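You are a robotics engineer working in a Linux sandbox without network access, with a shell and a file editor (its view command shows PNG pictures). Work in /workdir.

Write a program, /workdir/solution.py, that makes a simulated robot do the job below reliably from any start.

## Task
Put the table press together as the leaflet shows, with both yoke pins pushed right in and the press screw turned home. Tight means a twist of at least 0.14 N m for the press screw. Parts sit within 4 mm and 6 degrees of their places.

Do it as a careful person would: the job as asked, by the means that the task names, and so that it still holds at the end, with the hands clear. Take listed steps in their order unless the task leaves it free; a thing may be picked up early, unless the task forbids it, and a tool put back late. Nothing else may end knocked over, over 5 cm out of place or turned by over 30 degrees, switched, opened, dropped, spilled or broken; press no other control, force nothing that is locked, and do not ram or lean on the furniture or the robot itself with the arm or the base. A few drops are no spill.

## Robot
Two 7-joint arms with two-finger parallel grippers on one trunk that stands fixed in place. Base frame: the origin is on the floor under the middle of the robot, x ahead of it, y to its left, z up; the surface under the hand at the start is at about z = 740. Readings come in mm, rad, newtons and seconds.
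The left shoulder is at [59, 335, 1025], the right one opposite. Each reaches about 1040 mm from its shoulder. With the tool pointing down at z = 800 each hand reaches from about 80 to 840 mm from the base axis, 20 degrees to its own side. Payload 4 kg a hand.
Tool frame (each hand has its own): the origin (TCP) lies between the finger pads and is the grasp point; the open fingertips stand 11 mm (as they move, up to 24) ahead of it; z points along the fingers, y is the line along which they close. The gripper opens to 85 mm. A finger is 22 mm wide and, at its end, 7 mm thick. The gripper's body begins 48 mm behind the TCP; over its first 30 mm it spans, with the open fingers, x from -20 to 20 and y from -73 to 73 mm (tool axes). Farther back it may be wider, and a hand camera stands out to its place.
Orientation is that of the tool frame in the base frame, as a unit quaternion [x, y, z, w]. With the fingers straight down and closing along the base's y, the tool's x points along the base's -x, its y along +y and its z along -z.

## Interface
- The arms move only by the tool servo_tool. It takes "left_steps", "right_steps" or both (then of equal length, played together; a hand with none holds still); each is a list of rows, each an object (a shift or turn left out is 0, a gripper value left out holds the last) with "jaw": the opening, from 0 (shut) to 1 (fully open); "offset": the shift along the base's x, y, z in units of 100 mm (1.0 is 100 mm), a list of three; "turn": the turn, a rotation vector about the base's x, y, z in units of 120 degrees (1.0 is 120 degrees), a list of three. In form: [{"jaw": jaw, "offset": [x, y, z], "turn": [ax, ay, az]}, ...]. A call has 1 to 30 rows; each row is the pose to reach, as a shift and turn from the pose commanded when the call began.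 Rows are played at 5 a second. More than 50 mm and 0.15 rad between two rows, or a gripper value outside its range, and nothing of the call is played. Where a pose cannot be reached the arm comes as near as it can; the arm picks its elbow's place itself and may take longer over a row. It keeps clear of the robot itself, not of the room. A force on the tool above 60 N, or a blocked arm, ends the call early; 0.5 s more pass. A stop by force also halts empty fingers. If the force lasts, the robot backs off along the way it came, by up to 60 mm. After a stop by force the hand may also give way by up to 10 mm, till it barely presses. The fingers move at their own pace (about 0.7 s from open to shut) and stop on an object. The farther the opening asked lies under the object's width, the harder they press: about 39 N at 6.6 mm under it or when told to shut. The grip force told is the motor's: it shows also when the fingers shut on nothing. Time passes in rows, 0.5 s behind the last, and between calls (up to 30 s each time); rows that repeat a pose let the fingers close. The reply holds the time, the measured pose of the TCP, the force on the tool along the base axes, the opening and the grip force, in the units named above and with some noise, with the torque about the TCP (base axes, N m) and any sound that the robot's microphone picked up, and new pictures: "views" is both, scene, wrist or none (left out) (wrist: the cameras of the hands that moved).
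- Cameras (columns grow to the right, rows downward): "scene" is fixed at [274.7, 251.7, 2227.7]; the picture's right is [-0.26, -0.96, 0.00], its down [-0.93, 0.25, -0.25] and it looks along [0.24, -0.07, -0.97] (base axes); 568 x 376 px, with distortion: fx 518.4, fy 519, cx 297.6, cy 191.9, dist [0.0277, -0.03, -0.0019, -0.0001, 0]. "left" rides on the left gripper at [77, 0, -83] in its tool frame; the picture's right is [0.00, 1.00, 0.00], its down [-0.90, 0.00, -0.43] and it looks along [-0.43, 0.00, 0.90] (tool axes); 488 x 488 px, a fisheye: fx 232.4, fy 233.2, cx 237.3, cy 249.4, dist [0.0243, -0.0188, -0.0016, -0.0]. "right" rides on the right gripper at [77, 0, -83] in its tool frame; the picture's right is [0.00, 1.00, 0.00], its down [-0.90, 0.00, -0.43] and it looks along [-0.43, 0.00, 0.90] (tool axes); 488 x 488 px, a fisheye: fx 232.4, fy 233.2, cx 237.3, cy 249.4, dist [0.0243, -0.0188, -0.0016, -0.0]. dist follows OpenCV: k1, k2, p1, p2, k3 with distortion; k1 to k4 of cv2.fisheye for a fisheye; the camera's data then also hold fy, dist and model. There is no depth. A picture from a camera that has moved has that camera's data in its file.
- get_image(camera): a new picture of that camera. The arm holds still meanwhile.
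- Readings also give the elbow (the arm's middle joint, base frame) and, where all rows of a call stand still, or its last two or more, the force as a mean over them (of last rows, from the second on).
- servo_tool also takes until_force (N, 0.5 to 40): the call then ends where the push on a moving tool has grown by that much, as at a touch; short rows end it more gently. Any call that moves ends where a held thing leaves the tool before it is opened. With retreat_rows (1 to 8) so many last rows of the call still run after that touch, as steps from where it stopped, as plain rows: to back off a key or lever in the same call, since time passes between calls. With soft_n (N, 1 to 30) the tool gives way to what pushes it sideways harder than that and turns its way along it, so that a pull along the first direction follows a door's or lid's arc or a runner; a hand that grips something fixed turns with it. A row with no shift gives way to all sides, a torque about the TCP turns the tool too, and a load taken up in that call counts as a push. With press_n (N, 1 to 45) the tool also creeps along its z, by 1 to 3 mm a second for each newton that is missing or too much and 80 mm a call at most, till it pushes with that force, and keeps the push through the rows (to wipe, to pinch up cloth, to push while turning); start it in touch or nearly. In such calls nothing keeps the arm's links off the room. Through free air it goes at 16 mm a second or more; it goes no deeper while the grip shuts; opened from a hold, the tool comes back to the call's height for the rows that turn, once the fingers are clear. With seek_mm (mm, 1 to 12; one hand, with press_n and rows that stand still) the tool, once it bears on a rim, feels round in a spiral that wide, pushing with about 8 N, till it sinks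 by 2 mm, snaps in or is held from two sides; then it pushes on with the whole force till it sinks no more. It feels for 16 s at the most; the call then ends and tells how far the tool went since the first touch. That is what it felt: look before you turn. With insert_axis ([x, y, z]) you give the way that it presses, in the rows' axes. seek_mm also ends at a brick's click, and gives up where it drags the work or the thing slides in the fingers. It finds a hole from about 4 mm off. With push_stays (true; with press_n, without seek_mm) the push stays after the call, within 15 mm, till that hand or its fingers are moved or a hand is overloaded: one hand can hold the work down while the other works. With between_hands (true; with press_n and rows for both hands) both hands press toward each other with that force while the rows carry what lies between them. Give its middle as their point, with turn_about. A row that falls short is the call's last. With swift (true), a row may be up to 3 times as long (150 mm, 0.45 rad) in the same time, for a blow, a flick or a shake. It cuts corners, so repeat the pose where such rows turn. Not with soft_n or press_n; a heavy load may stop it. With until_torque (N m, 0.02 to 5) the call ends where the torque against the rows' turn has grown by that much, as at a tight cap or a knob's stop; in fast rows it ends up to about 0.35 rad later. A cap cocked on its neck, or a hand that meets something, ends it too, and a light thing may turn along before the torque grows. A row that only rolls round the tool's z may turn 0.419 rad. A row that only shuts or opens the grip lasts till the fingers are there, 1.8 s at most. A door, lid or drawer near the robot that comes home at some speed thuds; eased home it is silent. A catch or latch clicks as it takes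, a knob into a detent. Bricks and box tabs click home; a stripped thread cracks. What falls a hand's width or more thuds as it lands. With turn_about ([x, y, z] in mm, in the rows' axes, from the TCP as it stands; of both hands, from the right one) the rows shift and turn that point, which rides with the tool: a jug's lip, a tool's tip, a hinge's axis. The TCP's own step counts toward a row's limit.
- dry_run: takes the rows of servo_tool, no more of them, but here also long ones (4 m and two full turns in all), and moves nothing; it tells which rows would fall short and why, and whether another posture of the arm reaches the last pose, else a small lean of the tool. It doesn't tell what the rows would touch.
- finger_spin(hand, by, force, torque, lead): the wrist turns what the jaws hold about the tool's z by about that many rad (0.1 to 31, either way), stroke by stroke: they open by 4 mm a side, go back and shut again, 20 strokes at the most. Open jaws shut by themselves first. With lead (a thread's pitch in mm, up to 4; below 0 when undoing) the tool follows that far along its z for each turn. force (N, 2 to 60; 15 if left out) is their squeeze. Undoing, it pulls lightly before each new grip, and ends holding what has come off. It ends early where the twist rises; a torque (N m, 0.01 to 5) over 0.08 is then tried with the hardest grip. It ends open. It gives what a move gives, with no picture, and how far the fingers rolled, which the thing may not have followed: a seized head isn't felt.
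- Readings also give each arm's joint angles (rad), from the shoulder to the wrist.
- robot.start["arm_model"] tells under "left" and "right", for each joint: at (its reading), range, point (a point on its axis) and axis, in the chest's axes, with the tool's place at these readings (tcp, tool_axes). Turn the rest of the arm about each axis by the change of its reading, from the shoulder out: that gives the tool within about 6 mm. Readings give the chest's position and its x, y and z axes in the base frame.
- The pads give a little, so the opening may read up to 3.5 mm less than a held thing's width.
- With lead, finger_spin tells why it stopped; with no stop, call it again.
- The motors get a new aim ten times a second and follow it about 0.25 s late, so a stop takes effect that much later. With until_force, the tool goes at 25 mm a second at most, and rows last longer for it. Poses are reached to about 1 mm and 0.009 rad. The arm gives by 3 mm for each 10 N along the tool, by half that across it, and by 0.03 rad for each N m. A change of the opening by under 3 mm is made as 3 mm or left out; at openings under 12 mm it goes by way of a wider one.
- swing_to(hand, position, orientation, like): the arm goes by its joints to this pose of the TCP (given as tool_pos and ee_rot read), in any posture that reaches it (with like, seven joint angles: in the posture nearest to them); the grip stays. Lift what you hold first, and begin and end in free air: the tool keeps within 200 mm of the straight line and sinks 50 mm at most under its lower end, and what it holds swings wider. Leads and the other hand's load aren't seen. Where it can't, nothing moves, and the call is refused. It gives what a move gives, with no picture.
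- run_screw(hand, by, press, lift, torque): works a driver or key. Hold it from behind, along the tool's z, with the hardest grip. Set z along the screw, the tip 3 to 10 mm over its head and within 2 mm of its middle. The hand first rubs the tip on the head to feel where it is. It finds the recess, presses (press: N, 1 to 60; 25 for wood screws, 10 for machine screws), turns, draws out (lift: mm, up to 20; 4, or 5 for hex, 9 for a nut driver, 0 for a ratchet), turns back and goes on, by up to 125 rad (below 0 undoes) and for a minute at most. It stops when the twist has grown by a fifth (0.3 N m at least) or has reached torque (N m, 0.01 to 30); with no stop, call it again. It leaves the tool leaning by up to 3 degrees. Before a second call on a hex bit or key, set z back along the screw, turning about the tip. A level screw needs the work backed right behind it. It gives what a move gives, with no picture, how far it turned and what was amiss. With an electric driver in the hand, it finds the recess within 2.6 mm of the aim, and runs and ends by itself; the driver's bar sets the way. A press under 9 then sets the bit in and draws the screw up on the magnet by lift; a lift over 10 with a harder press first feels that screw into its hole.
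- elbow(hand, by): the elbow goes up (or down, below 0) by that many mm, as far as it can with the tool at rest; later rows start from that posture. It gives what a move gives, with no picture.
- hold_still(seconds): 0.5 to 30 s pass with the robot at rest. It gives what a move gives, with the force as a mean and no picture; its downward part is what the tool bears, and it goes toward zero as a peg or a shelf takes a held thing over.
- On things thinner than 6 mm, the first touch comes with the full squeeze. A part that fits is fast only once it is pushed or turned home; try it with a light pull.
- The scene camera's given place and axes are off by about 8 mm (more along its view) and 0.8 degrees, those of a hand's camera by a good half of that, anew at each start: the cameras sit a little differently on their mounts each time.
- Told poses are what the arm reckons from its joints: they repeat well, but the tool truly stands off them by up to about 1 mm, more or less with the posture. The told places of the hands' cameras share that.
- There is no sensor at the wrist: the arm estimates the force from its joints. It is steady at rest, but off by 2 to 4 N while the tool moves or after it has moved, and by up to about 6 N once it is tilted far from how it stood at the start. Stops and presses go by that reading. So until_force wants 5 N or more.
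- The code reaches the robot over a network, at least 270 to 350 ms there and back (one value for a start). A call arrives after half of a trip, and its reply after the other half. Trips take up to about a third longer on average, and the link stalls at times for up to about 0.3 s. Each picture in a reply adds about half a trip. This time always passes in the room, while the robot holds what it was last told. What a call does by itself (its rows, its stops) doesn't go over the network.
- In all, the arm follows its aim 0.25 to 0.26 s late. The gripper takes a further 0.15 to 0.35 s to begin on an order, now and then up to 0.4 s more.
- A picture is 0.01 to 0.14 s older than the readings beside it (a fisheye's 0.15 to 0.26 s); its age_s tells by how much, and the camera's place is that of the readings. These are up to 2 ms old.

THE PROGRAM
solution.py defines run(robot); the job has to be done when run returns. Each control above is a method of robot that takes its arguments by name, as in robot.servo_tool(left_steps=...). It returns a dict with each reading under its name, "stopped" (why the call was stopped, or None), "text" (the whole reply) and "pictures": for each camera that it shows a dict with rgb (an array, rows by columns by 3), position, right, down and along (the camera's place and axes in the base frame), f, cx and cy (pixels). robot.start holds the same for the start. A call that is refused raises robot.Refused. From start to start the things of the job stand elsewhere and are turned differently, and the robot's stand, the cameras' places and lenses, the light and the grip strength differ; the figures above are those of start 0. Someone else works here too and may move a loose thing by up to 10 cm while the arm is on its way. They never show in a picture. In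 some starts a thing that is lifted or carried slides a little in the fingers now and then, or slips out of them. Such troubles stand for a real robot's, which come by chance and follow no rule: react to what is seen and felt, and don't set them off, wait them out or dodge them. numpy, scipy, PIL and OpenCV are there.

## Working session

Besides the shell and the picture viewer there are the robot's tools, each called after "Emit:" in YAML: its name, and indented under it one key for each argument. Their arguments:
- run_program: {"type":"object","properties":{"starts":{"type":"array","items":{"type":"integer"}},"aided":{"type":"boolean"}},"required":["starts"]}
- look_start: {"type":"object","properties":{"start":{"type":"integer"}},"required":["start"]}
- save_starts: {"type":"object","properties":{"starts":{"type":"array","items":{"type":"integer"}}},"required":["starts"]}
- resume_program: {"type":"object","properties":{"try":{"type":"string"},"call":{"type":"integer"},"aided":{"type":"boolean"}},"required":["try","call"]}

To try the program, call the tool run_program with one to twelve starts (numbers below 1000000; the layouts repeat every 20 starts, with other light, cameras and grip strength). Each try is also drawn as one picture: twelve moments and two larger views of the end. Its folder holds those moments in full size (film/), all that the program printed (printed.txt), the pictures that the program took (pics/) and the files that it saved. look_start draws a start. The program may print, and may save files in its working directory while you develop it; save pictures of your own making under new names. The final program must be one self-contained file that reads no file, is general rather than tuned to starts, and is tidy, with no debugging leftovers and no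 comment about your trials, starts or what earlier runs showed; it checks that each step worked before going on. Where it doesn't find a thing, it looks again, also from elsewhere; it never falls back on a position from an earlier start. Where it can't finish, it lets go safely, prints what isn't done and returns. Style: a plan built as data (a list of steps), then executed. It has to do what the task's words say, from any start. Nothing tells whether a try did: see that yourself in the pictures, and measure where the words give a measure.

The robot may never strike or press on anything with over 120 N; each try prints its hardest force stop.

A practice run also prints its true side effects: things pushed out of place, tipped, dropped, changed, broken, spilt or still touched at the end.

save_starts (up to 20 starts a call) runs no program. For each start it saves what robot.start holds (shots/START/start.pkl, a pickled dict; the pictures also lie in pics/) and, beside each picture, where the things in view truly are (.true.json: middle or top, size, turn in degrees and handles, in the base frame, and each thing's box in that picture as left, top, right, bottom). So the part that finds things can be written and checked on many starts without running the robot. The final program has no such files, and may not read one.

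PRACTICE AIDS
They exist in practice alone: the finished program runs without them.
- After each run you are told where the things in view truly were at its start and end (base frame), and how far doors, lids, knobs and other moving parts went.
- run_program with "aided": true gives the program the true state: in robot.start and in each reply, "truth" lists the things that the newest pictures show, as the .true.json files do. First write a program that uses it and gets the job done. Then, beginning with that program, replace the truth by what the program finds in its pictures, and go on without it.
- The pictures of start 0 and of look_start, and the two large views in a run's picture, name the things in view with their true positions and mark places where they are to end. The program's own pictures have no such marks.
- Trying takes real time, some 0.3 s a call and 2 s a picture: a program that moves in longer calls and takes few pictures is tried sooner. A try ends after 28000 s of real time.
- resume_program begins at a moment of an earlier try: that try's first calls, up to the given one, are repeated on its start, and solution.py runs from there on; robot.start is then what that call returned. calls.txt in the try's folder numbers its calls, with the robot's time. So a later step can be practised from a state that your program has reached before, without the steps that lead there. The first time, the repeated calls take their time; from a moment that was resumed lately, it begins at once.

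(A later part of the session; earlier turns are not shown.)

```bash
cd /workdir; cat src/75_jobs.py src/80_fit.py
```

```text
# ---------------------------------------------------------------- choosing a grip

SPARE_TABLE = ((-90.0, 230.0), (-480.0, 480.0))     # about the base


@dataclass(eq=False)
class Seat:
    """Where a part is to go, in the frame of the press base."""
    home: np.ndarray
    turns: list                 # the turns of the part that suit as well
    way: np.ndarray             # the direction in which it goes in
    depth: float = 0.0          # from the mouth to home
    hover: float = 35.0         # how far before the mouth it is brought
    pitch: float = 1.5          # between the places that are tried at the mouth
    push: float = 10.0          # N
    buttons: tuple = ()         # where a fingertip meets the part once it is right in

    def out(self, base, distance):
        """The shift that draws a part so far out of home."""
        return shift(*(base[:3, :3] @ self.way * -distance))


@dataclass
class Job:
    part: Part
    seat: Seat
    hand: Hand
    hold: Hold
    take: np.ndarray            # the part's turn for picking it up, among its like ones
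    put: np.ndarray             # and for putting it in
    cost: float

    @property
    def grip(self):
        return self.part.pose @ self.take @ self.hold.tool

    @property
    def home(self):
        return self.hand.base @ self.seat.home @ self.put

    @property
    def hover(self):
        return self.seat.out(self.hand.base, self.seat.depth + self.seat.hover) @ self.home

    def workable(self, bench, joints):
        """Whether the arm can carry the part to its seat from these joint angles over the part."""
        points = np.vstack([hand_points(round(self.hold.width)), apply(inverse(self.hold.tool), self.part.kind.points)])
        return self.hand.route(shift(z=50) @ self.grip, joints, self.hover @ self.hold.tool,
                               bench.solids(self.part) + [TABLE_TOP], points, TRAVEL_STEP) is not None


def backed_off(tool, share=1.0):
    """The pose from which open fingers come to a grip, and to which they leave it."""
    return tool @ shift(z=-50 * share)


def effort(hand, hold, tools, solids, support):
    """How awkward it is for an open hand to pass through these poses; infinite if it cannot."""
    if any(hand.chain.strain(tool) > 0 for tool in tools):
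        return np.inf
    if clearance(apply(tools[0], hand_points(round(hold.width))), support, 2.0) < 0.5:
        return np.inf
    points, room = hand_points(round(hold.opening)), 10.0
    if clearance(apply(tools[0], points), support, 2.0) < 0.7:
        return np.inf
    for tool in tools:
        room = clearance(apply(tool, points), solids, room)
        if room < 2.5:
            return np.inf
    lean = angle_between(tools[0][:3, 2], -Z)
    return hand.awkwardness(tools[0]) + 0.3 * lean + 0.004 * lean ** 2 + 60 / (room - 1.5)


class Planner:
    """Works out which hand can take a part where, and by what hold, while the table stays as it is."""

    def __init__(self, bench):
        self.bench = bench
        self.take, self.put = functools.cache(self.best_take), functools.cache(self.best_put)

    def best_take(self, part, hand, hold):
        options, solids = [(np.inf, 0)], self.bench.solids(without=part) + part.solids
        for k, like in enumerate(part.kind.alike):
            tool = part.pose @ like @ hold.tool
            if angle_between(tool[:3, 2], -Z) < 56:
                tools = [tool, backed_off(tool, 0.4), backed_off(tool)]
                options.append((effort(hand, hold, tools, solids, part.fixture + [TABLE_TOP]), k))
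        return min(options)

    def best_put(self, seat, hand, hold):
        options, solids = [(np.inf, 0)], self.bench.solids()
        for k, like in enumerate(seat.turns):
            tool = hand.base @ seat.home @ like @ hold.tool
            if angle_between(tool[:3, 2], -Z) < (95 if seat.depth else 72):
                tools = [tool, backed_off(tool), *(seat.out(hand.base, d) @ tool for d in (seat.depth, seat.depth + seat.hover))]
                options.append((effort(hand, hold, tools, solids, [TABLE_TOP]), k))
        return min(options)

    def choose(self, parts, seats, usable_holds):
        """Shares out the seats among the parts, each with a hand and a hold, and tells which to do first."""
        ways = [way for way in itertools.product(self.bench.hands, usable_holds)
                if any(self.take(part, *way)[0] < np.inf for part in parts)]
        if not ways or not seats:
            return None
        takes = np.array([[self.take(part, *way) for way in ways] for part in parts])
        puts = np.array([[self.put(seat, *way) for way in ways] for seat in seats])
        takes[..., 0] += [[hold.cost + 0.02 * length((part.middle - hand.chain.shoulder)[:2]) for hand, hold in ways]
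                          for part in parts]

        def urgency(choice):
            hand, hold = ways[choice[2]]
            return hold.cost >= 100, hand is self.bench.busy, parts[choice[0]].middle[0]

        while True:
            costs = takes[:, None, :, 0] + puts[None, :, :, 0]
            pairs = zip(*linear_sum_assignment(costs.min(-1).clip(None, 1e5)))
            choices = [(i, j, costs[i, j].argmin()) for i, j in pairs if costs[i, j].min() < np.inf]
            if not choices:
                return None
            i, j, k = max(choices, key=urgency)
            take, put = parts[i].kind.alike[int(takes[i, k, 1])], seats[j].turns[int(puts[j, k, 1])]
            job = Job(parts[i], seats[j], *ways[k], take, put, costs[i, j, k])
            joints = job.hand.posture(job.grip)
            if joints is None:
                takes[i, k, 0] = np.inf
            elif job.hand.posture(job.home @ job.hold.tool) is None or not job.workable(self.bench, joints):
                puts[j, k, 0] = np.inf
            else:
                return job

    def resting_places(self, part, rests):
        """For each free spot of the table, the roomiest first, the ways in which a part may lie there."""
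        kind, base = part.kind, self.bench.base
        lyings = [rest @ shift(*-kind.middle) for rest in rests]
        lyings = [shift(z=TABLE - apply(lying, kind.points)[:, 2].min()) @ lying for lying in lyings]
        grid = level_grid(*(np.array(SPARE_TABLE) + base[:2, 3:]), TABLE + 5, 10.0)
        room = np.min([solid.distance(grid.reshape(-1, 3)) for solid in self.bench.solids(part)], 0).reshape(grid.shape[:2])
        room -= max(np.linalg.norm(apply(lying, kind.points)[:, :2], axis=1).max() for lying in lyings)
        merit = np.where(room > 20, room.clip(None, 70) - 0.1 * np.linalg.norm(grid - base[:3, 3], axis=-1), -np.inf)
        for score, spot, _ in peaks([(0, merit)], grid, 8, 110):
            if score > -np.inf:
                yield [Seat(inverse(base) @ shift(*spot[:2]) @ spin @ lying, kind.alike, -Z)
                       for spin in spins(45) for lying in lyings]

    def detours(self, part, seats, stops):
        """Jobs that set a part down so that it can go on to one of these seats, with so many stops on the table."""
        kind = part.kind
        for places in self.resting_places(part, kind.rests[:1] if stops == 1 else kind.rests[1:3]):
            while job := self.choose([part], places, kind.holds + kind.rough_holds):
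                places.remove(job.seat)
                lying = Part(kind, job.home)
                onward = self.choose([lying], seats, kind.holds) if stops == 1 else next(self.detours(lying, seats, 1), None)
                if onward:
                    yield replace(job, cost=job.cost + onward.cost)

    def job_for(self, parts, seats):
        """A job that brings one of these parts to a seat, or a step nearer; None if there is none."""
        job = self.choose(parts, seats, parts[0].kind.holds)
        for (stops, choice), part in itertools.product(((1, 8), (2, 2)), parts):
            if job is None and len(part.kind.rests) >= stops:
                job = min(itertools.islice(self.detours(part, seats, stops), choice), key=lambda way: way.cost, default=None)
        return job

    def next_job(self, kind, seats):
        """Parts that lie about come before those that still stand in their fixtures."""
        for in_fixture in (False, True):
            parts = [part for part in self.bench.of_kind(kind) if bool(part.fixture) == in_fixture]
            if job := parts and self.job_for(parts, seats):
                trace("JOB" if job.seat in seats else "DETOUR", kind.name, job.hand.name, "cost", round(job.cost), round(job.hold.cost), "w", job.hold.width, "take", where(job.grip), "put", where(job.home @ job.hold.tool))  # DEV
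                return job
        raise Failed(f"no hand can bring the {kind.name} to its place")


# ---------------------------------------------------------------- picking up and putting in

FEELING_STEP = 2.2              # mm a row
PROUD = 2.5                     # how far a part may stand out of its place under the fingertips


@dataclass
class Load:
    """A part in the fingers."""
    kind: Kind
    held: np.ndarray            # its pose in the tool frame
    width: float
    hold: Hold
    origin: Part                # as it was picked up


def give_up_on(bench, part, reason):
    """Forgets where a part was thought to be and looks for it afresh."""
    bench.forget(part)
    bench.look_around(part.middle, [part.kind])
    raise Failed(reason)


def pick_up(bench, job):
    hand, hold, part, kind = bench.use(job.hand), job.hold, job.part, job.part.kind
    TAG[0] = "pre " + kind.name  # DEV
    bench.travel(hand, backed_off(job.grip), hold.opening)
    if not job.workable(bench, hand.joints):
        hand.unwind(hand.pose, hand.points())
        bench.travel(hand, backed_off(job.grip))
    fit = refit([hand.look()], kind, part.pose, (3, 3, 0, 0, 0, 2), bench.solids(part) + part.fixture, pose(part.middle),
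                reaches=(7, 4, 2.5, 1.5))
    note("pre", fit, part.pose)  # DEV
    if fit.share < 0.35:
        give_up_on(bench, part, f"the {kind.name} is not where it was")
    origin = Part(kind, fit.pose @ job.take, part.fixture)
    tool = origin.pose @ hold.tool
    hand.move(backed_off(tool, 0.6), tool, step=12, until_force=10)
    trace("  at", (inverse(tool) @ hand.pose)[:3, 3], hand.force)  # DEV
    if gap(hand.pose, tool)[0] < 4:
        hand.set_opening(0)
    if abs(hand.opening - hold.width) > 3.5:
        width = hand.opening
        hand.set_opening(hold.opening)
        hand.move(backed_off(tool))
        give_up_on(bench, part, f"the fingers missed the {kind.name}: they stood {width} mm apart")
    bench.forget(part)
    drift = inverse(hand.pose) @ tool
    hand.load = Load(kind, shift(drift[0, 3], 0, drift[2, 3]) @ inverse(hold.tool), hand.opening, hold, origin)
    lift_out(bench, hand, origin)


def lift_out(bench, hand, part):
    """Draws a part out from under the pan of the base, if it lies there, and up out of what holds it."""
    points = part.points - bench.base[:3, 3]
    under_pan = PAN_RADIUS + 6 - np.linalg.norm(points[points[:, 2] < PAN_UNDERSIDE, :2], axis=1).min(initial=np.inf)
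    aside = max(0.0, under_pan) * unit(points.mean(0) * (1, 1, 0))
    steps = [4 * Z, aside + 5 * Z, aside + max(bench.sunk(part) + 8, 25) * Z]
    if hand.move(*(shift(*step) @ hand.pose for step in steps), step=6, until_force=25):
        let_go(hand)
        bench.leads.append(part.middle)
        raise Failed(f"the {part.kind.name} is stuck")


def look_at_load(hand, view, way, thorough):
    """Notes how a part sits in the fingers. A thorough look allows for its having slid or swivelled far."""
    load = hand.load
    pads, way = shift(z=fingertip(load.width) - 12), way @ view.tool[:3, :3]
    # The foot of a stave is hard to make out, so only a thorough look heeds it.
    unheeded = [box(load.held, 15, 8, -102, -72)] if load.kind is STAVE and not thorough else []
    fits = []
    for slide, swivel in itertools.product((0, 4, 8), sorted(range(-20, 21, 5), key=abs)) if thorough else [(0, 0)]:
        axes = shift(*slide * (Z - way * way[2])) @ pads @ turn(Y, swivel)
        fit = refit([view], load.kind, axes @ inverse(pads) @ load.held, (2, 0.3, 1.5, 0.3, 2, 0.4), unheeded, axes,
                    carried=True, reaches=(7, 4, 2.5, 1.5))
        fits.append((fit.weight * (0.7 if fits else 1), fit))
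    fit = max(fits, key=lambda pair: pair[0])[1]
    note("held", fit, load.held)  # DEV
    if fit.share > 0.45:
        load.held = fit.pose


def look_at_base(bench, hand, view):
    """The base as this picture shows it, which takes out the arm's small errors in this posture."""
    solids = [solid for part in bench.fitted + [Part(hand.load.kind, hand.pose @ hand.load.held)] for solid in part.solids]
    screens = [solid.grown(2).moved(inverse(hand.base)) for solid in solids]
    fit = fit_outline([view], lambda eye: unhidden(eye, FLOOR_OUTLINE, screens), hand.base, (2, 2, 2, 0.5, 0.5, 0.5), bright_red)
    note("base", fit, hand.base)  # DEV
    return fit.pose if fit.share > 0.4 and fit.count > 40 else hand.base


def spiral(pitch, count):
    """So many points of a honeycomb, from its middle outward."""
    points = [pitch * np.array([i + j / 2, j * 0.866]) for i, j in itertools.product(range(-6, 7), repeat=2)]
    return sorted(points, key=lambda p: (round(length(p), 1), heading(p)))[:count]


def feel_in(hand, seat, home, count):
    """Tries at the mouth, here and there, till the part goes in. Returns whether it did.

    A part that has slid in the fingers meets the rim early or late; depths count from where it was felt.
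    """
    across, load = frame((0, 0, 0), X + Y, hand.base[:3, :3] @ seat.way)[:3, :3], hand.load

    def tool_at(offset, depth):
        return shift(*(across @ (*offset, depth - seat.depth))) @ home @ inverse(load.held)

    def depth_now():
        return seat.depth + (hand.at - tool_at((0, 0), seat.depth)[:3, 3]) @ across[:, 2]

    def on_to(depth):
        return shift(*(across[:, 2] * (depth - depth_now()))) @ hand.pose

    rim = 0.0
    hand.move(tool_at((0, 0), -seat.hover), step=25)
    for offset in spiral(seat.pitch, count):
        hand.move(tool_at(offset, min(rim - 4, -20)), step=25)
        hand.move(tool_at(offset, rim + 8), step=FEELING_STEP, until_force=6)
        first = depth_now()  # DEV
        if depth_now() < rim + 5:
            rim = depth_now() - 1.5
            trace(f"  peck {offset} {first:.1f}")  # DEV
        else:
            hand.move(on_to(rim + seat.depth + 4), step=3, until_force=seat.push, soft_n=3)
            trace(f"  peck {offset} {first:.1f} then {depth_now():.1f}/{seat.depth:.1f}", hand.force, (inverse(home) @ hand.pose @ hand.load.held)[:3, 3])  # DEV
            if depth_now() > rim + seat.depth / 2 + 2:
                return True
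        hand.move(on_to(min(rim - 4, -20)), step=8)
    hand.move(on_to(min(rim, 0) - seat.hover), step=10)
    load.held = shift(*(-rim * across[:, 2] @ hand.pose[:3, :3])) @ load.held
    return False


def let_go(hand):
    """Opens the fingers and draws them off. Returns the part where it was left."""
    load, hand.load = hand.load, None
    part = Part(load.kind, hand.pose @ load.held)
    hand.set_opening(load.hold.opening - 2)
    hand.move(backed_off(hand.pose), step=15)
    return part


def put_in(bench, job):
    hand, seat = job.hand, job.seat
    for attempt, count in enumerate((7, 19, 19)):
        home = job.home
        TAG[0] = "held " + job.part.kind.name  # DEV
        bench.travel(hand, job.hover @ inverse(hand.load.held))
        view = hand.look()
        trace('  hover', hand.force, hand.reply[hand.name + '_grasp_force'], hand.opening, hand.joints)  # DEV
        look_at_load(hand, view, hand.base[:3, :3] @ seat.way, thorough=attempt > 0)
        if job.part.kind is STAVE:
            home[:2, 3] = apply(look_at_base(bench, hand, view), seat.home[:3, 3] * (1, 1, 0))[:2]
        if feel_in(hand, seat, home, count):
            let_go(hand)
            return
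    raise Failed(f"the {job.part.kind.name} does not go into its place")


def put_down(bench, hand, goal):
    """Sets a load down, on the table or in what held it before, and notes how it lies."""
    seat = Seat(inverse(hand.base) @ goal.pose, [HERE], -Z, bench.sunk(goal), push=8.0)
    bench.travel(hand, seat.out(hand.base, seat.depth + seat.hover) @ goal.pose @ inverse(hand.load.held))
    if seat.depth < 15 or not feel_in(hand, seat, goal.pose, 19):
        hand.move(shift(z=-5) @ goal.pose @ inverse(hand.load.held), step=FEELING_STEP, until_force=6)
    trace("  down", (inverse(goal.pose) @ hand.pose @ hand.load.held)[:3, 3], hand.force)  # DEV
    part = let_go(hand)
    if not bench.examine(part):
        bench.leads.append(part.middle)


def press(hand, button, way):
    """Pushes with the shut fingertips where a part should be. Returns how far it stands out; below -4 if it is not there."""
    axes = hand.eased(pose(button - fingertip(0) * hand.pose[:3, 2], hand.pose[:3, :3]))[:3, :3]
    corners = lattice((-11, 11), (-7, 7), (fingertip(0),))[:, :3] @ axes.T
    touch = pose(button - corners[corners @ way > (corners @ way).max() - 1.5].mean(0), axes)
    ready = shift(*(-25 * way)) @ touch
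    hand.move(backed_off(ready, 0.5), opening=0, rest=1)
    if not hand.move(ready, step=5, until_force=12):
        hand.move(shift(*(5 * way)) @ touch, step=3, rest=2, until_force=40)
    proud = (touch[:3, 3] - hand.at) @ way
    trace(f"  press {proud:.1f}", hand.force)  # DEV
    hand.move(ready, backed_off(ready, 0.5), step=15)
    return proud


def press_home(bench, job):
    """Pushes a part right in, and feels that it is there and no longer stands out."""
    hand, seat = job.hand, job.seat
    for button in seat.buttons:
        proud = press(hand, apply(hand.base, button), hand.base[:3, :3] @ seat.way)
        if abs(proud) > PROUD:
            bench.leads.append(apply(job.home, job.part.kind.middle))
            raise Failed(f"the {job.part.kind.name} is felt {proud:.1f} mm off its place")


def fit_part(bench, kind, seats):
    """Brings one part of this kind into one of these seats, by way of the table if no single grip will do."""
    seats = [seat for seat in seats if seat not in bench.filled]
    for _ in range(4):
        bench.search(kind)
        job = Planner(bench).next_job(kind, seats)
        pick_up(bench, job)
        if job.seat in seats:
            put_in(bench, job)
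            press_home(bench, job)
            bench.fitted.append(Part(kind, job.home))
            bench.filled.add(job.seat)
            return
        put_down(bench, job.hand, Part(kind, job.home))
    raise Failed(f"the {kind.name} does not come to lie so that it can be put in")
```

```bash
cd /workdir; cat src/10_geometry.py src/20_chain.py src/25_solids.py src/40_hand.py
```

```text
"""Puts the table press together: staves, hoop, plate, yoke, pins and screw.

Lengths are in mm and angles in degrees unless a name says otherwise.
A pose is a 4 x 4 matrix in the robot's base frame.
"""
import functools
import itertools
from dataclasses import dataclass, field, replace
from typing import Callable

import cv2
import numpy as np
from scipy.ndimage import map_coordinates
from scipy.optimize import least_squares, linear_sum_assignment
from scipy.spatial.transform import Rotation


class Failed(Exception):
    """A step did not work."""


class Slipped(Failed):
    """The part has left the fingers."""


# ---------------------------------------------------------------- geometry

X, Y, Z = np.eye(3)
HERE = np.eye(4)


def unit(v):
    v = np.asarray(v, float)
    return v / (np.linalg.norm(v, axis=-1, keepdims=True) + 1e-12)


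def length(v):
    return float(np.linalg.norm(v))


def wrap(angle, period=360.0):
    return (angle + period / 2) % period - period / 2


def rotation(rotvec):
    return cv2.Rodrigues(np.asarray(rotvec, float))[0]


def rotvec(matrix):
    return Rotation.from_matrix(matrix).as_rotvec()


def pose(position=(0, 0, 0), axes=None):
    result = np.eye(4)
    result[:3, 3] = position
    if axes is not None:
        result[:3, :3] = axes
    return result


def shift(x=0.0, y=0.0, z=0.0):
    return pose((x, y, z))


def turn(axis, angle):
    return pose(axes=rotation(np.radians(angle) * np.asarray(axis, float)))


def flat(x, y, z, yaw=0.0):
    """An upright pose."""
    return shift(x, y, z) @ turn(Z, yaw)


def frame(position, x_hint, z_axis):
    """The pose with this z axis, and with its x axis as near the hint as can be."""
    z_axis = unit(z_axis)
    y_axis = unit(np.cross(z_axis, x_hint))
    return pose(position, np.column_stack([np.cross(y_axis, z_axis), y_axis, z_axis]))


def inverse(p):
    return pose(-p[:3, 3] @ p[:3, :3], p[:3, :3].T)


def apply(p, points):
    return np.asarray(points, float) @ p[:3, :3].T + p[:3, 3]


def nudged(p, step):
    """The pose shifted by step[:3] and turned by step[3:], both in its own axes."""
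    return p @ pose(step[:3], rotation(np.radians(step[3:])))


def gap(a, b):
    """Distance and angle between two poses."""
    return length(a[:3, 3] - b[:3, 3]), np.degrees(length(rotvec(a[:3, :3].T @ b[:3, :3])))


def heading(v):
    return float(np.degrees(np.arctan2(v[1], v[0])))


def angle_between(a, b):
    return float(np.degrees(np.arccos(np.clip(unit(a) @ unit(b), -1, 1))))


FINGERS_DOWN = turn(Y, 180)


def tool_pose(position, yaw=0.0, lean=(0.0, 0.0)):
    """Fingers down, camera looking toward yaw, then the fingertips leant toward lean (x, y)."""
    return shift(*position) @ turn(np.array([lean[1], -lean[0], 0.0]), 1) @ turn(Z, yaw) @ FINGERS_DOWN


def yaw_and_lean(p):
    """The inverse of tool_pose."""
    lean = unit(p[:2, 2]) * angle_between(p[:3, 2], -Z)
    upright = turn(np.array([lean[1], -lean[0], 0.0]), -1) @ p
    return heading(-upright[:3, 0]), lean


# ---------------------------------------------------------------- the arms

WRIST_BEHIND_TCP = 309.5
EASY_REACH = (300.0, 712.0)


class Chain:
    """One arm's kinematics, to foresee which moves it can make."""

    def __init__(self, start, name):
        model = start["arm_model"][name]
        chest = pose(start["chest position"], np.array(start["chest axes"]).T)
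        self.zero = np.array(model["at"])
        self.low, self.high = np.array(model["range"]).T
        self.points = apply(chest, model["point"])
        self.axes = unit(np.array(model["axis"]) @ chest[:3, :3].T)
        self.tool = chest @ frame(model["tcp"], model["tool_axes"][0], model["tool_axes"][2])
        self.shoulder = np.array([*self.points[0][:2], self.points[1][2]])

    def forward(self, joints):
        """The tool's pose, and each joint's point and axis."""
        axes, origin = np.eye(3), np.zeros(3)
        points, directions = np.empty((7, 3)), np.empty((7, 3))
        for i in range(7):
            points[i] = axes @ self.points[i] + origin
            directions[i] = axes @ self.axes[i]
            axes = axes @ rotation(self.axes[i] * (joints[i] - self.zero[i]))
            origin = points[i] - axes @ self.points[i]
        return pose(origin, axes) @ self.tool, points, directions

    def follow(self, joints, poses):
        """The joint angles along a row of near poses; None if the arm cannot follow."""
        joints, track = np.array(joints, float), []
        for goal in poses:
            for _ in range(8):
                tool, points, axes = self.forward(joints)
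                error = np.r_[(goal[:3, 3] - tool[:3, 3]) / 300, rotvec(goal[:3, :3] @ tool[:3, :3].T)]
                if length(error) < 0.004:
                    break
                jacobian = np.vstack([np.cross(axes, tool[:3, 3] - points).T / 300, axes.T])
                joints = joints + jacobian.T @ np.linalg.solve(jacobian @ jacobian.T + 1e-3 * np.eye(6), error)
            else:
                return None
            track.append(joints)
        return np.array(track)

    def room(self, joints):
        """How far, in rad, the joints stay from their ends."""
        return float(np.minimum(joints - self.low, self.high - joints).min())

    def strain(self, tool):
        """By how many mm a pose lies outside the arm's easy reach."""
        wrist = tool[:3, 3] - WRIST_BEHIND_TCP * tool[:3, 2]
        distance = length(wrist - self.shoulder)
        return max(0.0, distance - EASY_REACH[1], EASY_REACH[0] - distance)

    def swivel(self, joints):
        """The elbow's angle from straight up, about the line from shoulder to wrist."""
        points = self.forward(joints)[1]
        line = unit(points[5] - self.shoulder)
        up = unit(Z - line * line[2])
        elbow = points[3] - self.shoulder
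        return float(np.degrees(np.arctan2(np.cross(up, elbow) @ line, up @ elbow)))


# ---------------------------------------------------------------- keeping clear of things

TABLE = 740.0


@dataclass
class Solid:
    """A box, or a cylinder about its z axis."""
    pose: np.ndarray
    half: tuple
    round: bool = False

    def distance(self, points):
        local = np.abs(apply(inverse(self.pose), points))
        beyond = local - self.half
        if self.round:
            beyond = np.column_stack([np.hypot(local[:, 0], local[:, 1]) - self.half[0], beyond[:, 2]])
        return np.linalg.norm(beyond.clip(0), axis=1) + np.minimum(beyond.max(1), 0)

    def entry(self, eye, points):
        """At what share of the way from the eye to each point the solid begins; infinite where it is missed."""
        way = (points - eye) @ self.pose[:3, :3]
        eye, way = apply(inverse(self.pose), eye), np.where(np.abs(way) < 1e-9, 1e-9, way)
        middle, half = -eye / way, self.half / np.abs(way)
        if self.round:
            square = (way[:, :2] ** 2).sum(1, keepdims=True)
            middle[:, :2] = -way[:, :2] @ eye[:2, None] / square
            half[:, :2] = np.sqrt((middle[:, :1] ** 2 - (eye[:2] @ eye[:2] - self.half[0] ** 2) / square).clip(0))
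        enter, leave = (middle - half).max(1), (middle + half).min(1)
        return np.where((enter < leave) & (leave > 0), enter, np.inf)

    def bounds(self):
        reach = np.abs(self.pose[:3, :3]) @ self.half
        return np.array([self.pose[:3, 3] - reach, self.pose[:3, 3] + reach])

    def moved(self, p):
        return Solid(p @ self.pose, self.half, self.round)

    def grown(self, margin):
        return Solid(self.pose, tuple(np.add(self.half, margin)), self.round)

    def points(self):
        """Points on its edges."""
        if self.round:
            ring = self.half[0] * np.array([(np.cos(a), np.sin(a)) for a in np.radians(np.arange(0, 360, 20))])
        else:
            corners = np.array([(1, 1), (1, -1), (-1, -1), (-1, 1), (1, 1)]) * self.half[:2]
            ring = np.vstack([np.linspace(a, b, int(length(b - a) / 15) + 1, endpoint=False)
                              for a, b in zip(corners, corners[1:])])
        heights = np.linspace(-self.half[2], self.half[2], int(self.half[2] / 8) + 2)
        return apply(self.pose, [(*xy, z) for xy in ring for z in heights])


def box(part, half_x, half_y, low, high):
    return Solid(part @ shift(z=(low + high) / 2), (half_x, half_y, (high - low) / 2))


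def cylinder(part, radius, low, high):
    return Solid(part @ shift(z=(low + high) / 2), (radius, radius, (high - low) / 2), True)


def fingertip(opening):
    """How far the fingertips stand ahead of the TCP."""
    return 24.5 - 57.0 * (1 - np.sqrt(1 - ((opening / 2 - 5) / 57.0) ** 2))


@functools.cache
def hand_points(opening):
    """Points on the outside of the gripper, its camera and the wrist, in the tool frame."""
    half, tip = opening / 2, fingertip(opening)
    profile = np.array([(19, 0, -48), (19, 14, -52), (19, half + 3, tip - 46), (11, half, tip - 38), (11, half, tip),
                        (11, half + 8, tip), (11, half + 8, tip - 34), (14, half + 14, tip - 42),
                        (14, half + 32, tip - 44), (14, 65 + opening / 8, -68 - 0.3 * opening), (19, 44, -100)])
    line = np.vstack([np.linspace(a, b, int(length(b - a) / 5) + 2) for a, b in zip(profile, profile[1:])])
    points = [line * (x, y, 1) for x in (-1, -0.5, 0, 0.5, 1) for y in (-1, 1)]
    points += [[(40 * np.cos(a), 40 * np.sin(a), z)] for a in np.arange(0, 6.28, 0.3) for z in range(-330, -100, 12)]
    for low, high in (((62, -17, -122), (104, 17, -86)), ((38, -48, -173), (80, 48, -149)), ((-58, -17, -126), (-35, 17, -86))):
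        points.append(list(itertools.product(*(np.linspace(a, b, int((b - a) / 10) + 2) for a, b in zip(low, high)))))
    return np.vstack(points)


def clearance(points, solids, enough=30.0):
    """The least distance of some points from these solids, as far as it is under enough."""
    least = enough
    if solids:
        lows, highs = np.array([solid.bounds for solid in solids]).transpose(1, 0, 2) + [[[-enough]], [[enough]]]
        points = points[points[:, 2] < highs[:, 2].max()]
        near = (highs > points.min(0, initial=np.inf)).all(1) & (lows < points.max(0, initial=-np.inf)).all(1)
        for k in np.flatnonzero(near):
            least = solids[k].distance(points[((points > lows[k]) & (points < highs[k])).all(1)]).min(initial=least)
    return float(least)


TABLE_TOP = box(flat(600, 100, TABLE), 2000, 2000, -200, 0)


# ---------------------------------------------------------------- a hand

FULL_OPENING = 85.0
CAMERA_IN_TOOL = np.array([77.0, 0.0, -83.0])
ROW_TURN = 8.0
MAX_ROWS = 30
TRAVEL_STEP, CARRY_STEP, TRAVEL_MARGIN = 36.0, 22.0, 20.0
SWING_FLOOR = TABLE + 320.0     # over all that stands on the table, with room for a swing to sink


def straight_path(start, goal, step):
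    """Poses from start to goal, no more than a row apart."""
    distance, angle = gap(start, goal)
    count = max(1, int(np.ceil(max(distance / step, angle / ROW_TURN))))
    swing = rotvec(goal[:3, :3] @ start[:3, :3].T)
    return [pose(start[:3, 3] + (goal[:3, 3] - start[:3, 3]) * share, rotation(swing * share) @ start[:3, :3])
            for share in np.arange(1, count + 1) / count]


def turning_path(start, goal, windings, step):
    """Like straight_path, but the yaw takes so many extra full turns on the way."""
    (yaw, lean), (goal_yaw, goal_lean) = yaw_and_lean(start), yaw_and_lean(goal)
    spin = wrap(goal_yaw - yaw) + 360 * windings
    tilt = length(goal_lean - lean)
    angle = np.hypot(spin, tilt) + abs(spin) * 0.1 * (max(length(lean), length(goal_lean)) > 15)
    count = max(1, int(np.ceil(max(gap(start, goal)[0] / step, angle / (ROW_TURN - 0.8)))))
    return [tool_pose(start[:3, 3] + (goal[:3, 3] - start[:3, 3]) * share, yaw + spin * share,
                      lean + (goal_lean - lean) * share) for share in np.arange(1, count + 1) / count]


def raised(p, height):
    return shift(z=max(0.0, height - p[2, 3])) @ p


class Hand:
    """One arm with its gripper and camera."""

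    def __init__(self, robot, name):
        self.robot, self.name = robot, name
        self.side = 1 if name == "left" else -1
        self.chain = Chain(robot.start, name)
        self.mount = Mount()
        self.rest = tool_pose((480, self.side * 520, 1150), self.side * 60)
        self.base = None        # the press base, as this arm and its camera reckon
        self.load = None        # what it holds
        self.read(robot.start)

    def read(self, reply):
        def reading(key):
            return np.array(reply[f"{self.name}_{key}"], float)
        self.pose = pose(reading("tool_pos"), Rotation.from_quat(reading("ee_rot")).as_matrix())
        self.force, self.moment = reading("ft_force"), reading("moment")
        self.opening, self.joints = float(reading("grip_width")), reading("joint angles")
        self.reply = reply
        if self.load and self.opening < self.load.width - 5:
            raise Slipped(f"the {self.load.kind.name} slipped out of the {self.name} hand")
        return reply["stopped"]

    @property
    def at(self):
        return self.pose[:3, 3]

    def call(self, control, **arguments):
        return self.read(getattr(self.robot, control)(hand=self.name, **arguments))

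    def play(self, poses, opening=None, **options):
        """Plays poses as rows. Returns why the arm stopped early, or None."""
        while poses:
            count = next((i for i, p in enumerate(poses[:MAX_ROWS]) if gap(self.pose, p)[1] > 170), MAX_ROWS)
            rows = [{"offset": ((p[:3, 3] - self.at) / 100).tolist(),
                     "turn": (rotvec(p[:3, :3] @ self.pose[:3, :3].T) / np.radians(120)).tolist()}
                    for p in poses[:count]]
            if opening is not None:
                rows[0]["jaw"] = float(np.clip(opening / FULL_OPENING, 0, 1))
            stopped = self.read(self.robot.servo_tool(**{f"{self.name}_steps": rows}, **options))
            reached, poses = poses[:count][-1], poses[count:]
            if stopped:
                return stopped
            if poses:
                if gap(self.pose, reached)[0] > 15 or gap(self.pose, reached)[1] > 6:
                    return "fell short"
                poses = straight_path(self.pose, poses[0], 45) + poses[1:]
        return None

    def move(self, *goals, step=TRAVEL_STEP, opening=None, rest=0, **options):
        """Goes straight through the goals, step mm a row."""
        path, last = [], self.pose
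        for goal in goals:
            path += straight_path(last, goal, step)
            last = goal
        return self.play(path + [last] * rest, opening, **options)

    def set_opening(self, opening):
        self.play([self.pose] * 2, opening)
        self.play([self.pose])

    def points(self, opening=None):
        """The outside of the hand and its load, in the tool frame."""
        own = hand_points(round(self.opening if opening is None else opening))
        return np.vstack([own, apply(self.load.held, self.load.kind.points)]) if self.load else own

    def hurdle(self, line, solids, points, step):
        """The line of poses, raised just so far that these points of the tool pass over the solids."""
        floor = min(line[0][2, 3], line[-1][2, 3])
        ceiling = max(solid.bounds[1, 2] for solid in solids) + np.linalg.norm(points, axis=1).max()

        def at_height(p, height):
            return self.eased(shift(z=height - p[2, 3]) @ p)

        def lowest(p):
            heights = np.arange(floor, ceiling, 12.0)[::-1]
            return next((h + 12 for h in heights if clearance(apply(at_height(p, h), points), solids) < TRAVEL_MARGIN), floor)

        needed = np.array([lowest(p) for p in line])
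        needed[[0, -1]] = np.maximum(needed[[0, -1]], (line[0][2, 3], line[-1][2, 3]))
        index = np.arange(len(line))
        needed = (needed - 0.8 * step * (np.abs(index - index[:, None]) - 1).clip(0)).max(1)
        needed = np.minimum(np.maximum.accumulate(needed), np.maximum.accumulate(needed[::-1])[::-1])
        corners = [line[0], *(at_height(p, height) for p, height in zip(line, needed)), line[-1]]
        return [p for a, b in zip(corners, corners[1:]) for p in straight_path(a, b, 1.35 * step)]

    def route(self, start, joints, goal, solids, points, step):
        """A low path clear of these solids that the arm can follow from these joint angles; None if there is none."""
        spin = wrap(yaw_and_lean(goal)[0] - yaw_and_lean(start)[0])
        options = []
        for windings in (0, -1, 1):
            if abs(joints[6] - self.side * 0.85 * np.radians(spin + 360 * windings)) < 4.2:
                path = self.hurdle([start] + turning_path(start, goal, windings, step), solids, points, step)
                track = self.chain.follow(joints, path)
                if track is not None and abs(self.chain.swivel(track[-1])) < 80 and \
                        self.chain.room(track) > min(0.06, self.chain.room(joints) - 0.02):
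                    options.append((min(self.chain.room(track[-1]), 0.3) - 0.001 * len(path), windings, path))
        return max(options)[2] if options else None

    def posture(self, goal):
        """Joint angles for a pose, with the elbow up and a little outward; None if out of reach."""
        seed = np.array([-0.2, 0.5, -0.6, 1.5, 0.3, 1.2, 0.0])
        tool = self.chain.forward(seed)[0]
        tracks = [self.chain.follow(seed, turning_path(tool, goal, windings, 60.0)) for windings in (0, -1, 1)]
        ends = [track[-1] for track in tracks if track is not None]
        joints = min(ends, key=lambda end: abs(end[6]), default=None)
        if joints is None:
            return None
        for _ in range(40):
            error = self.side * self.chain.swivel(joints) + 12 + 9 * joints[6]
            if abs(error) < 3:
                break
            tool, points, axes = self.chain.forward(joints)
            idle = np.linalg.svd(np.vstack([np.cross(axes, tool[:3, 3] - points).T / 300, axes.T]))[2][-1]
            trials = [joints + sign * 0.08 * idle for sign in (1, -1)]
            trial = min(trials, key=lambda q: abs(self.side * self.chain.swivel(q) + 12 + 9 * q[6]))
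            track = self.chain.follow(trial, [goal])
            if track is None:
                break
            joints = track[-1]
        return joints if self.chain.room(joints) > 0.05 else None

    def swing(self, goal):
        """Goes to a pose high in free air, into the usual posture."""
        joints = self.posture(goal)
        if joints is None:
            raise Failed(f"the {self.name} arm cannot reach {goal[:3, 3].round()}")
        self.call("swing_to", position=goal[:3, 3].tolist(), like=joints.tolist(),
                  orientation=Rotation.from_matrix(goal[:3, :3]).as_quat().tolist())

    def unwind(self, goal, points):
        """Swings, high up and near the shoulder, into a posture from which the goal is easy to reach."""
        height = SWING_FLOOR + np.linalg.norm(points[points[:, 2] > -40], axis=1).max()

        def drawn_in(p):
            away = length((p[:3, 3] - self.chain.shoulder)[:2])
            return self.eased(shift(*((480 - away) * self.outward(p[:3, 3]))) @ raised(p, height))

        trace("   SWING", self.name, round(height), where(self.pose), "to", where(goal))  # DEV
        self.move(self.eased(raised(self.pose, height - 60)), drawn_in(self.pose))
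        self.swing(drawn_in(goal))

    def travel(self, goal, solids, opening=None):
        """Goes to a pose without touching these solids."""
        points = self.points() if opening is None else np.vstack([self.points(), self.points(opening)])
        step = CARRY_STEP if self.load else TRAVEL_STEP
        for attempt in range(3):
            if gap(self.pose, goal)[0] < 1 and gap(self.pose, goal)[1] < 1 and opening is None:
                return
            path = self.route(self.pose, self.joints, goal, solids, points, step) if attempt != 1 else None
            if not path:
                self.unwind(goal, points)
                path = self.route(self.pose, self.joints, goal, solids, points, step)
            stopped = self.play(path, opening) if path else "no way"
            distance, angle = gap(self.pose, goal)
            if distance < 5 and angle < 3:
                return
            trace("   SHORT", self.name, round(distance), round(angle), stopped, where(goal), self.joints)  # DEV
            if stopped and "force" in stopped:
                break
        raise Failed(f"the {self.name} hand did not get to {goal[:3, 3].round()}")

    def look(self):
        """A picture of this hand's camera, taken at rest."""
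        self.play([self.pose], views="wrist")
        return View(self.reply["pictures"][self.name], self.pose, self.opening, self.mount)

    def outward(self, point):
        """The level direction from the shoulder to a point."""
        return unit((np.asarray(point) - self.chain.shoulder)[:2])

    def eased(self, tool):
        """The pose, leant outward or inward about the TCP as far as the arm's reach needs."""
        if self.chain.strain(tool) == 0:
            return tool
        way = np.cross([*self.outward(tool[:3, 3]), 0], Z)
        for angle in sorted(range(-40, 70, 2), key=abs):
            leant = pose(tool[:3, 3], turn(way, angle)[:3, :3] @ tool[:3, :3])
            if self.chain.strain(leant) == 0:
                return leant
        return tool

    def awkwardness(self, tool):
        """By how many degrees a pose's yaw comes too near the ends of the last joint."""
        turned = self.side * (yaw_and_lean(tool)[0] - heading(self.outward(tool[:3, 3])))
        return max(0.0, abs(wrap(turned - 165)) - 130)

    def viewpoint(self, target, yaw, distance, lean=(0.0, 0.0), off_axis=15.0):
        """A pose from which the camera sees the target, leaning as far as the arm's reach needs."""
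        sight = turn(Y, -off_axis)[:3, 2]
        for extra in sorted(range(-40, 68, 4), key=abs):
            tool = tool_pose((0, 0, 0), yaw, np.asarray(lean) + extra * self.outward(target))
            tool = shift(*(target - apply(tool, CAMERA_IN_TOOL + distance * sight))) @ tool
            if self.chain.strain(tool) == 0:
                break
        return tool
```

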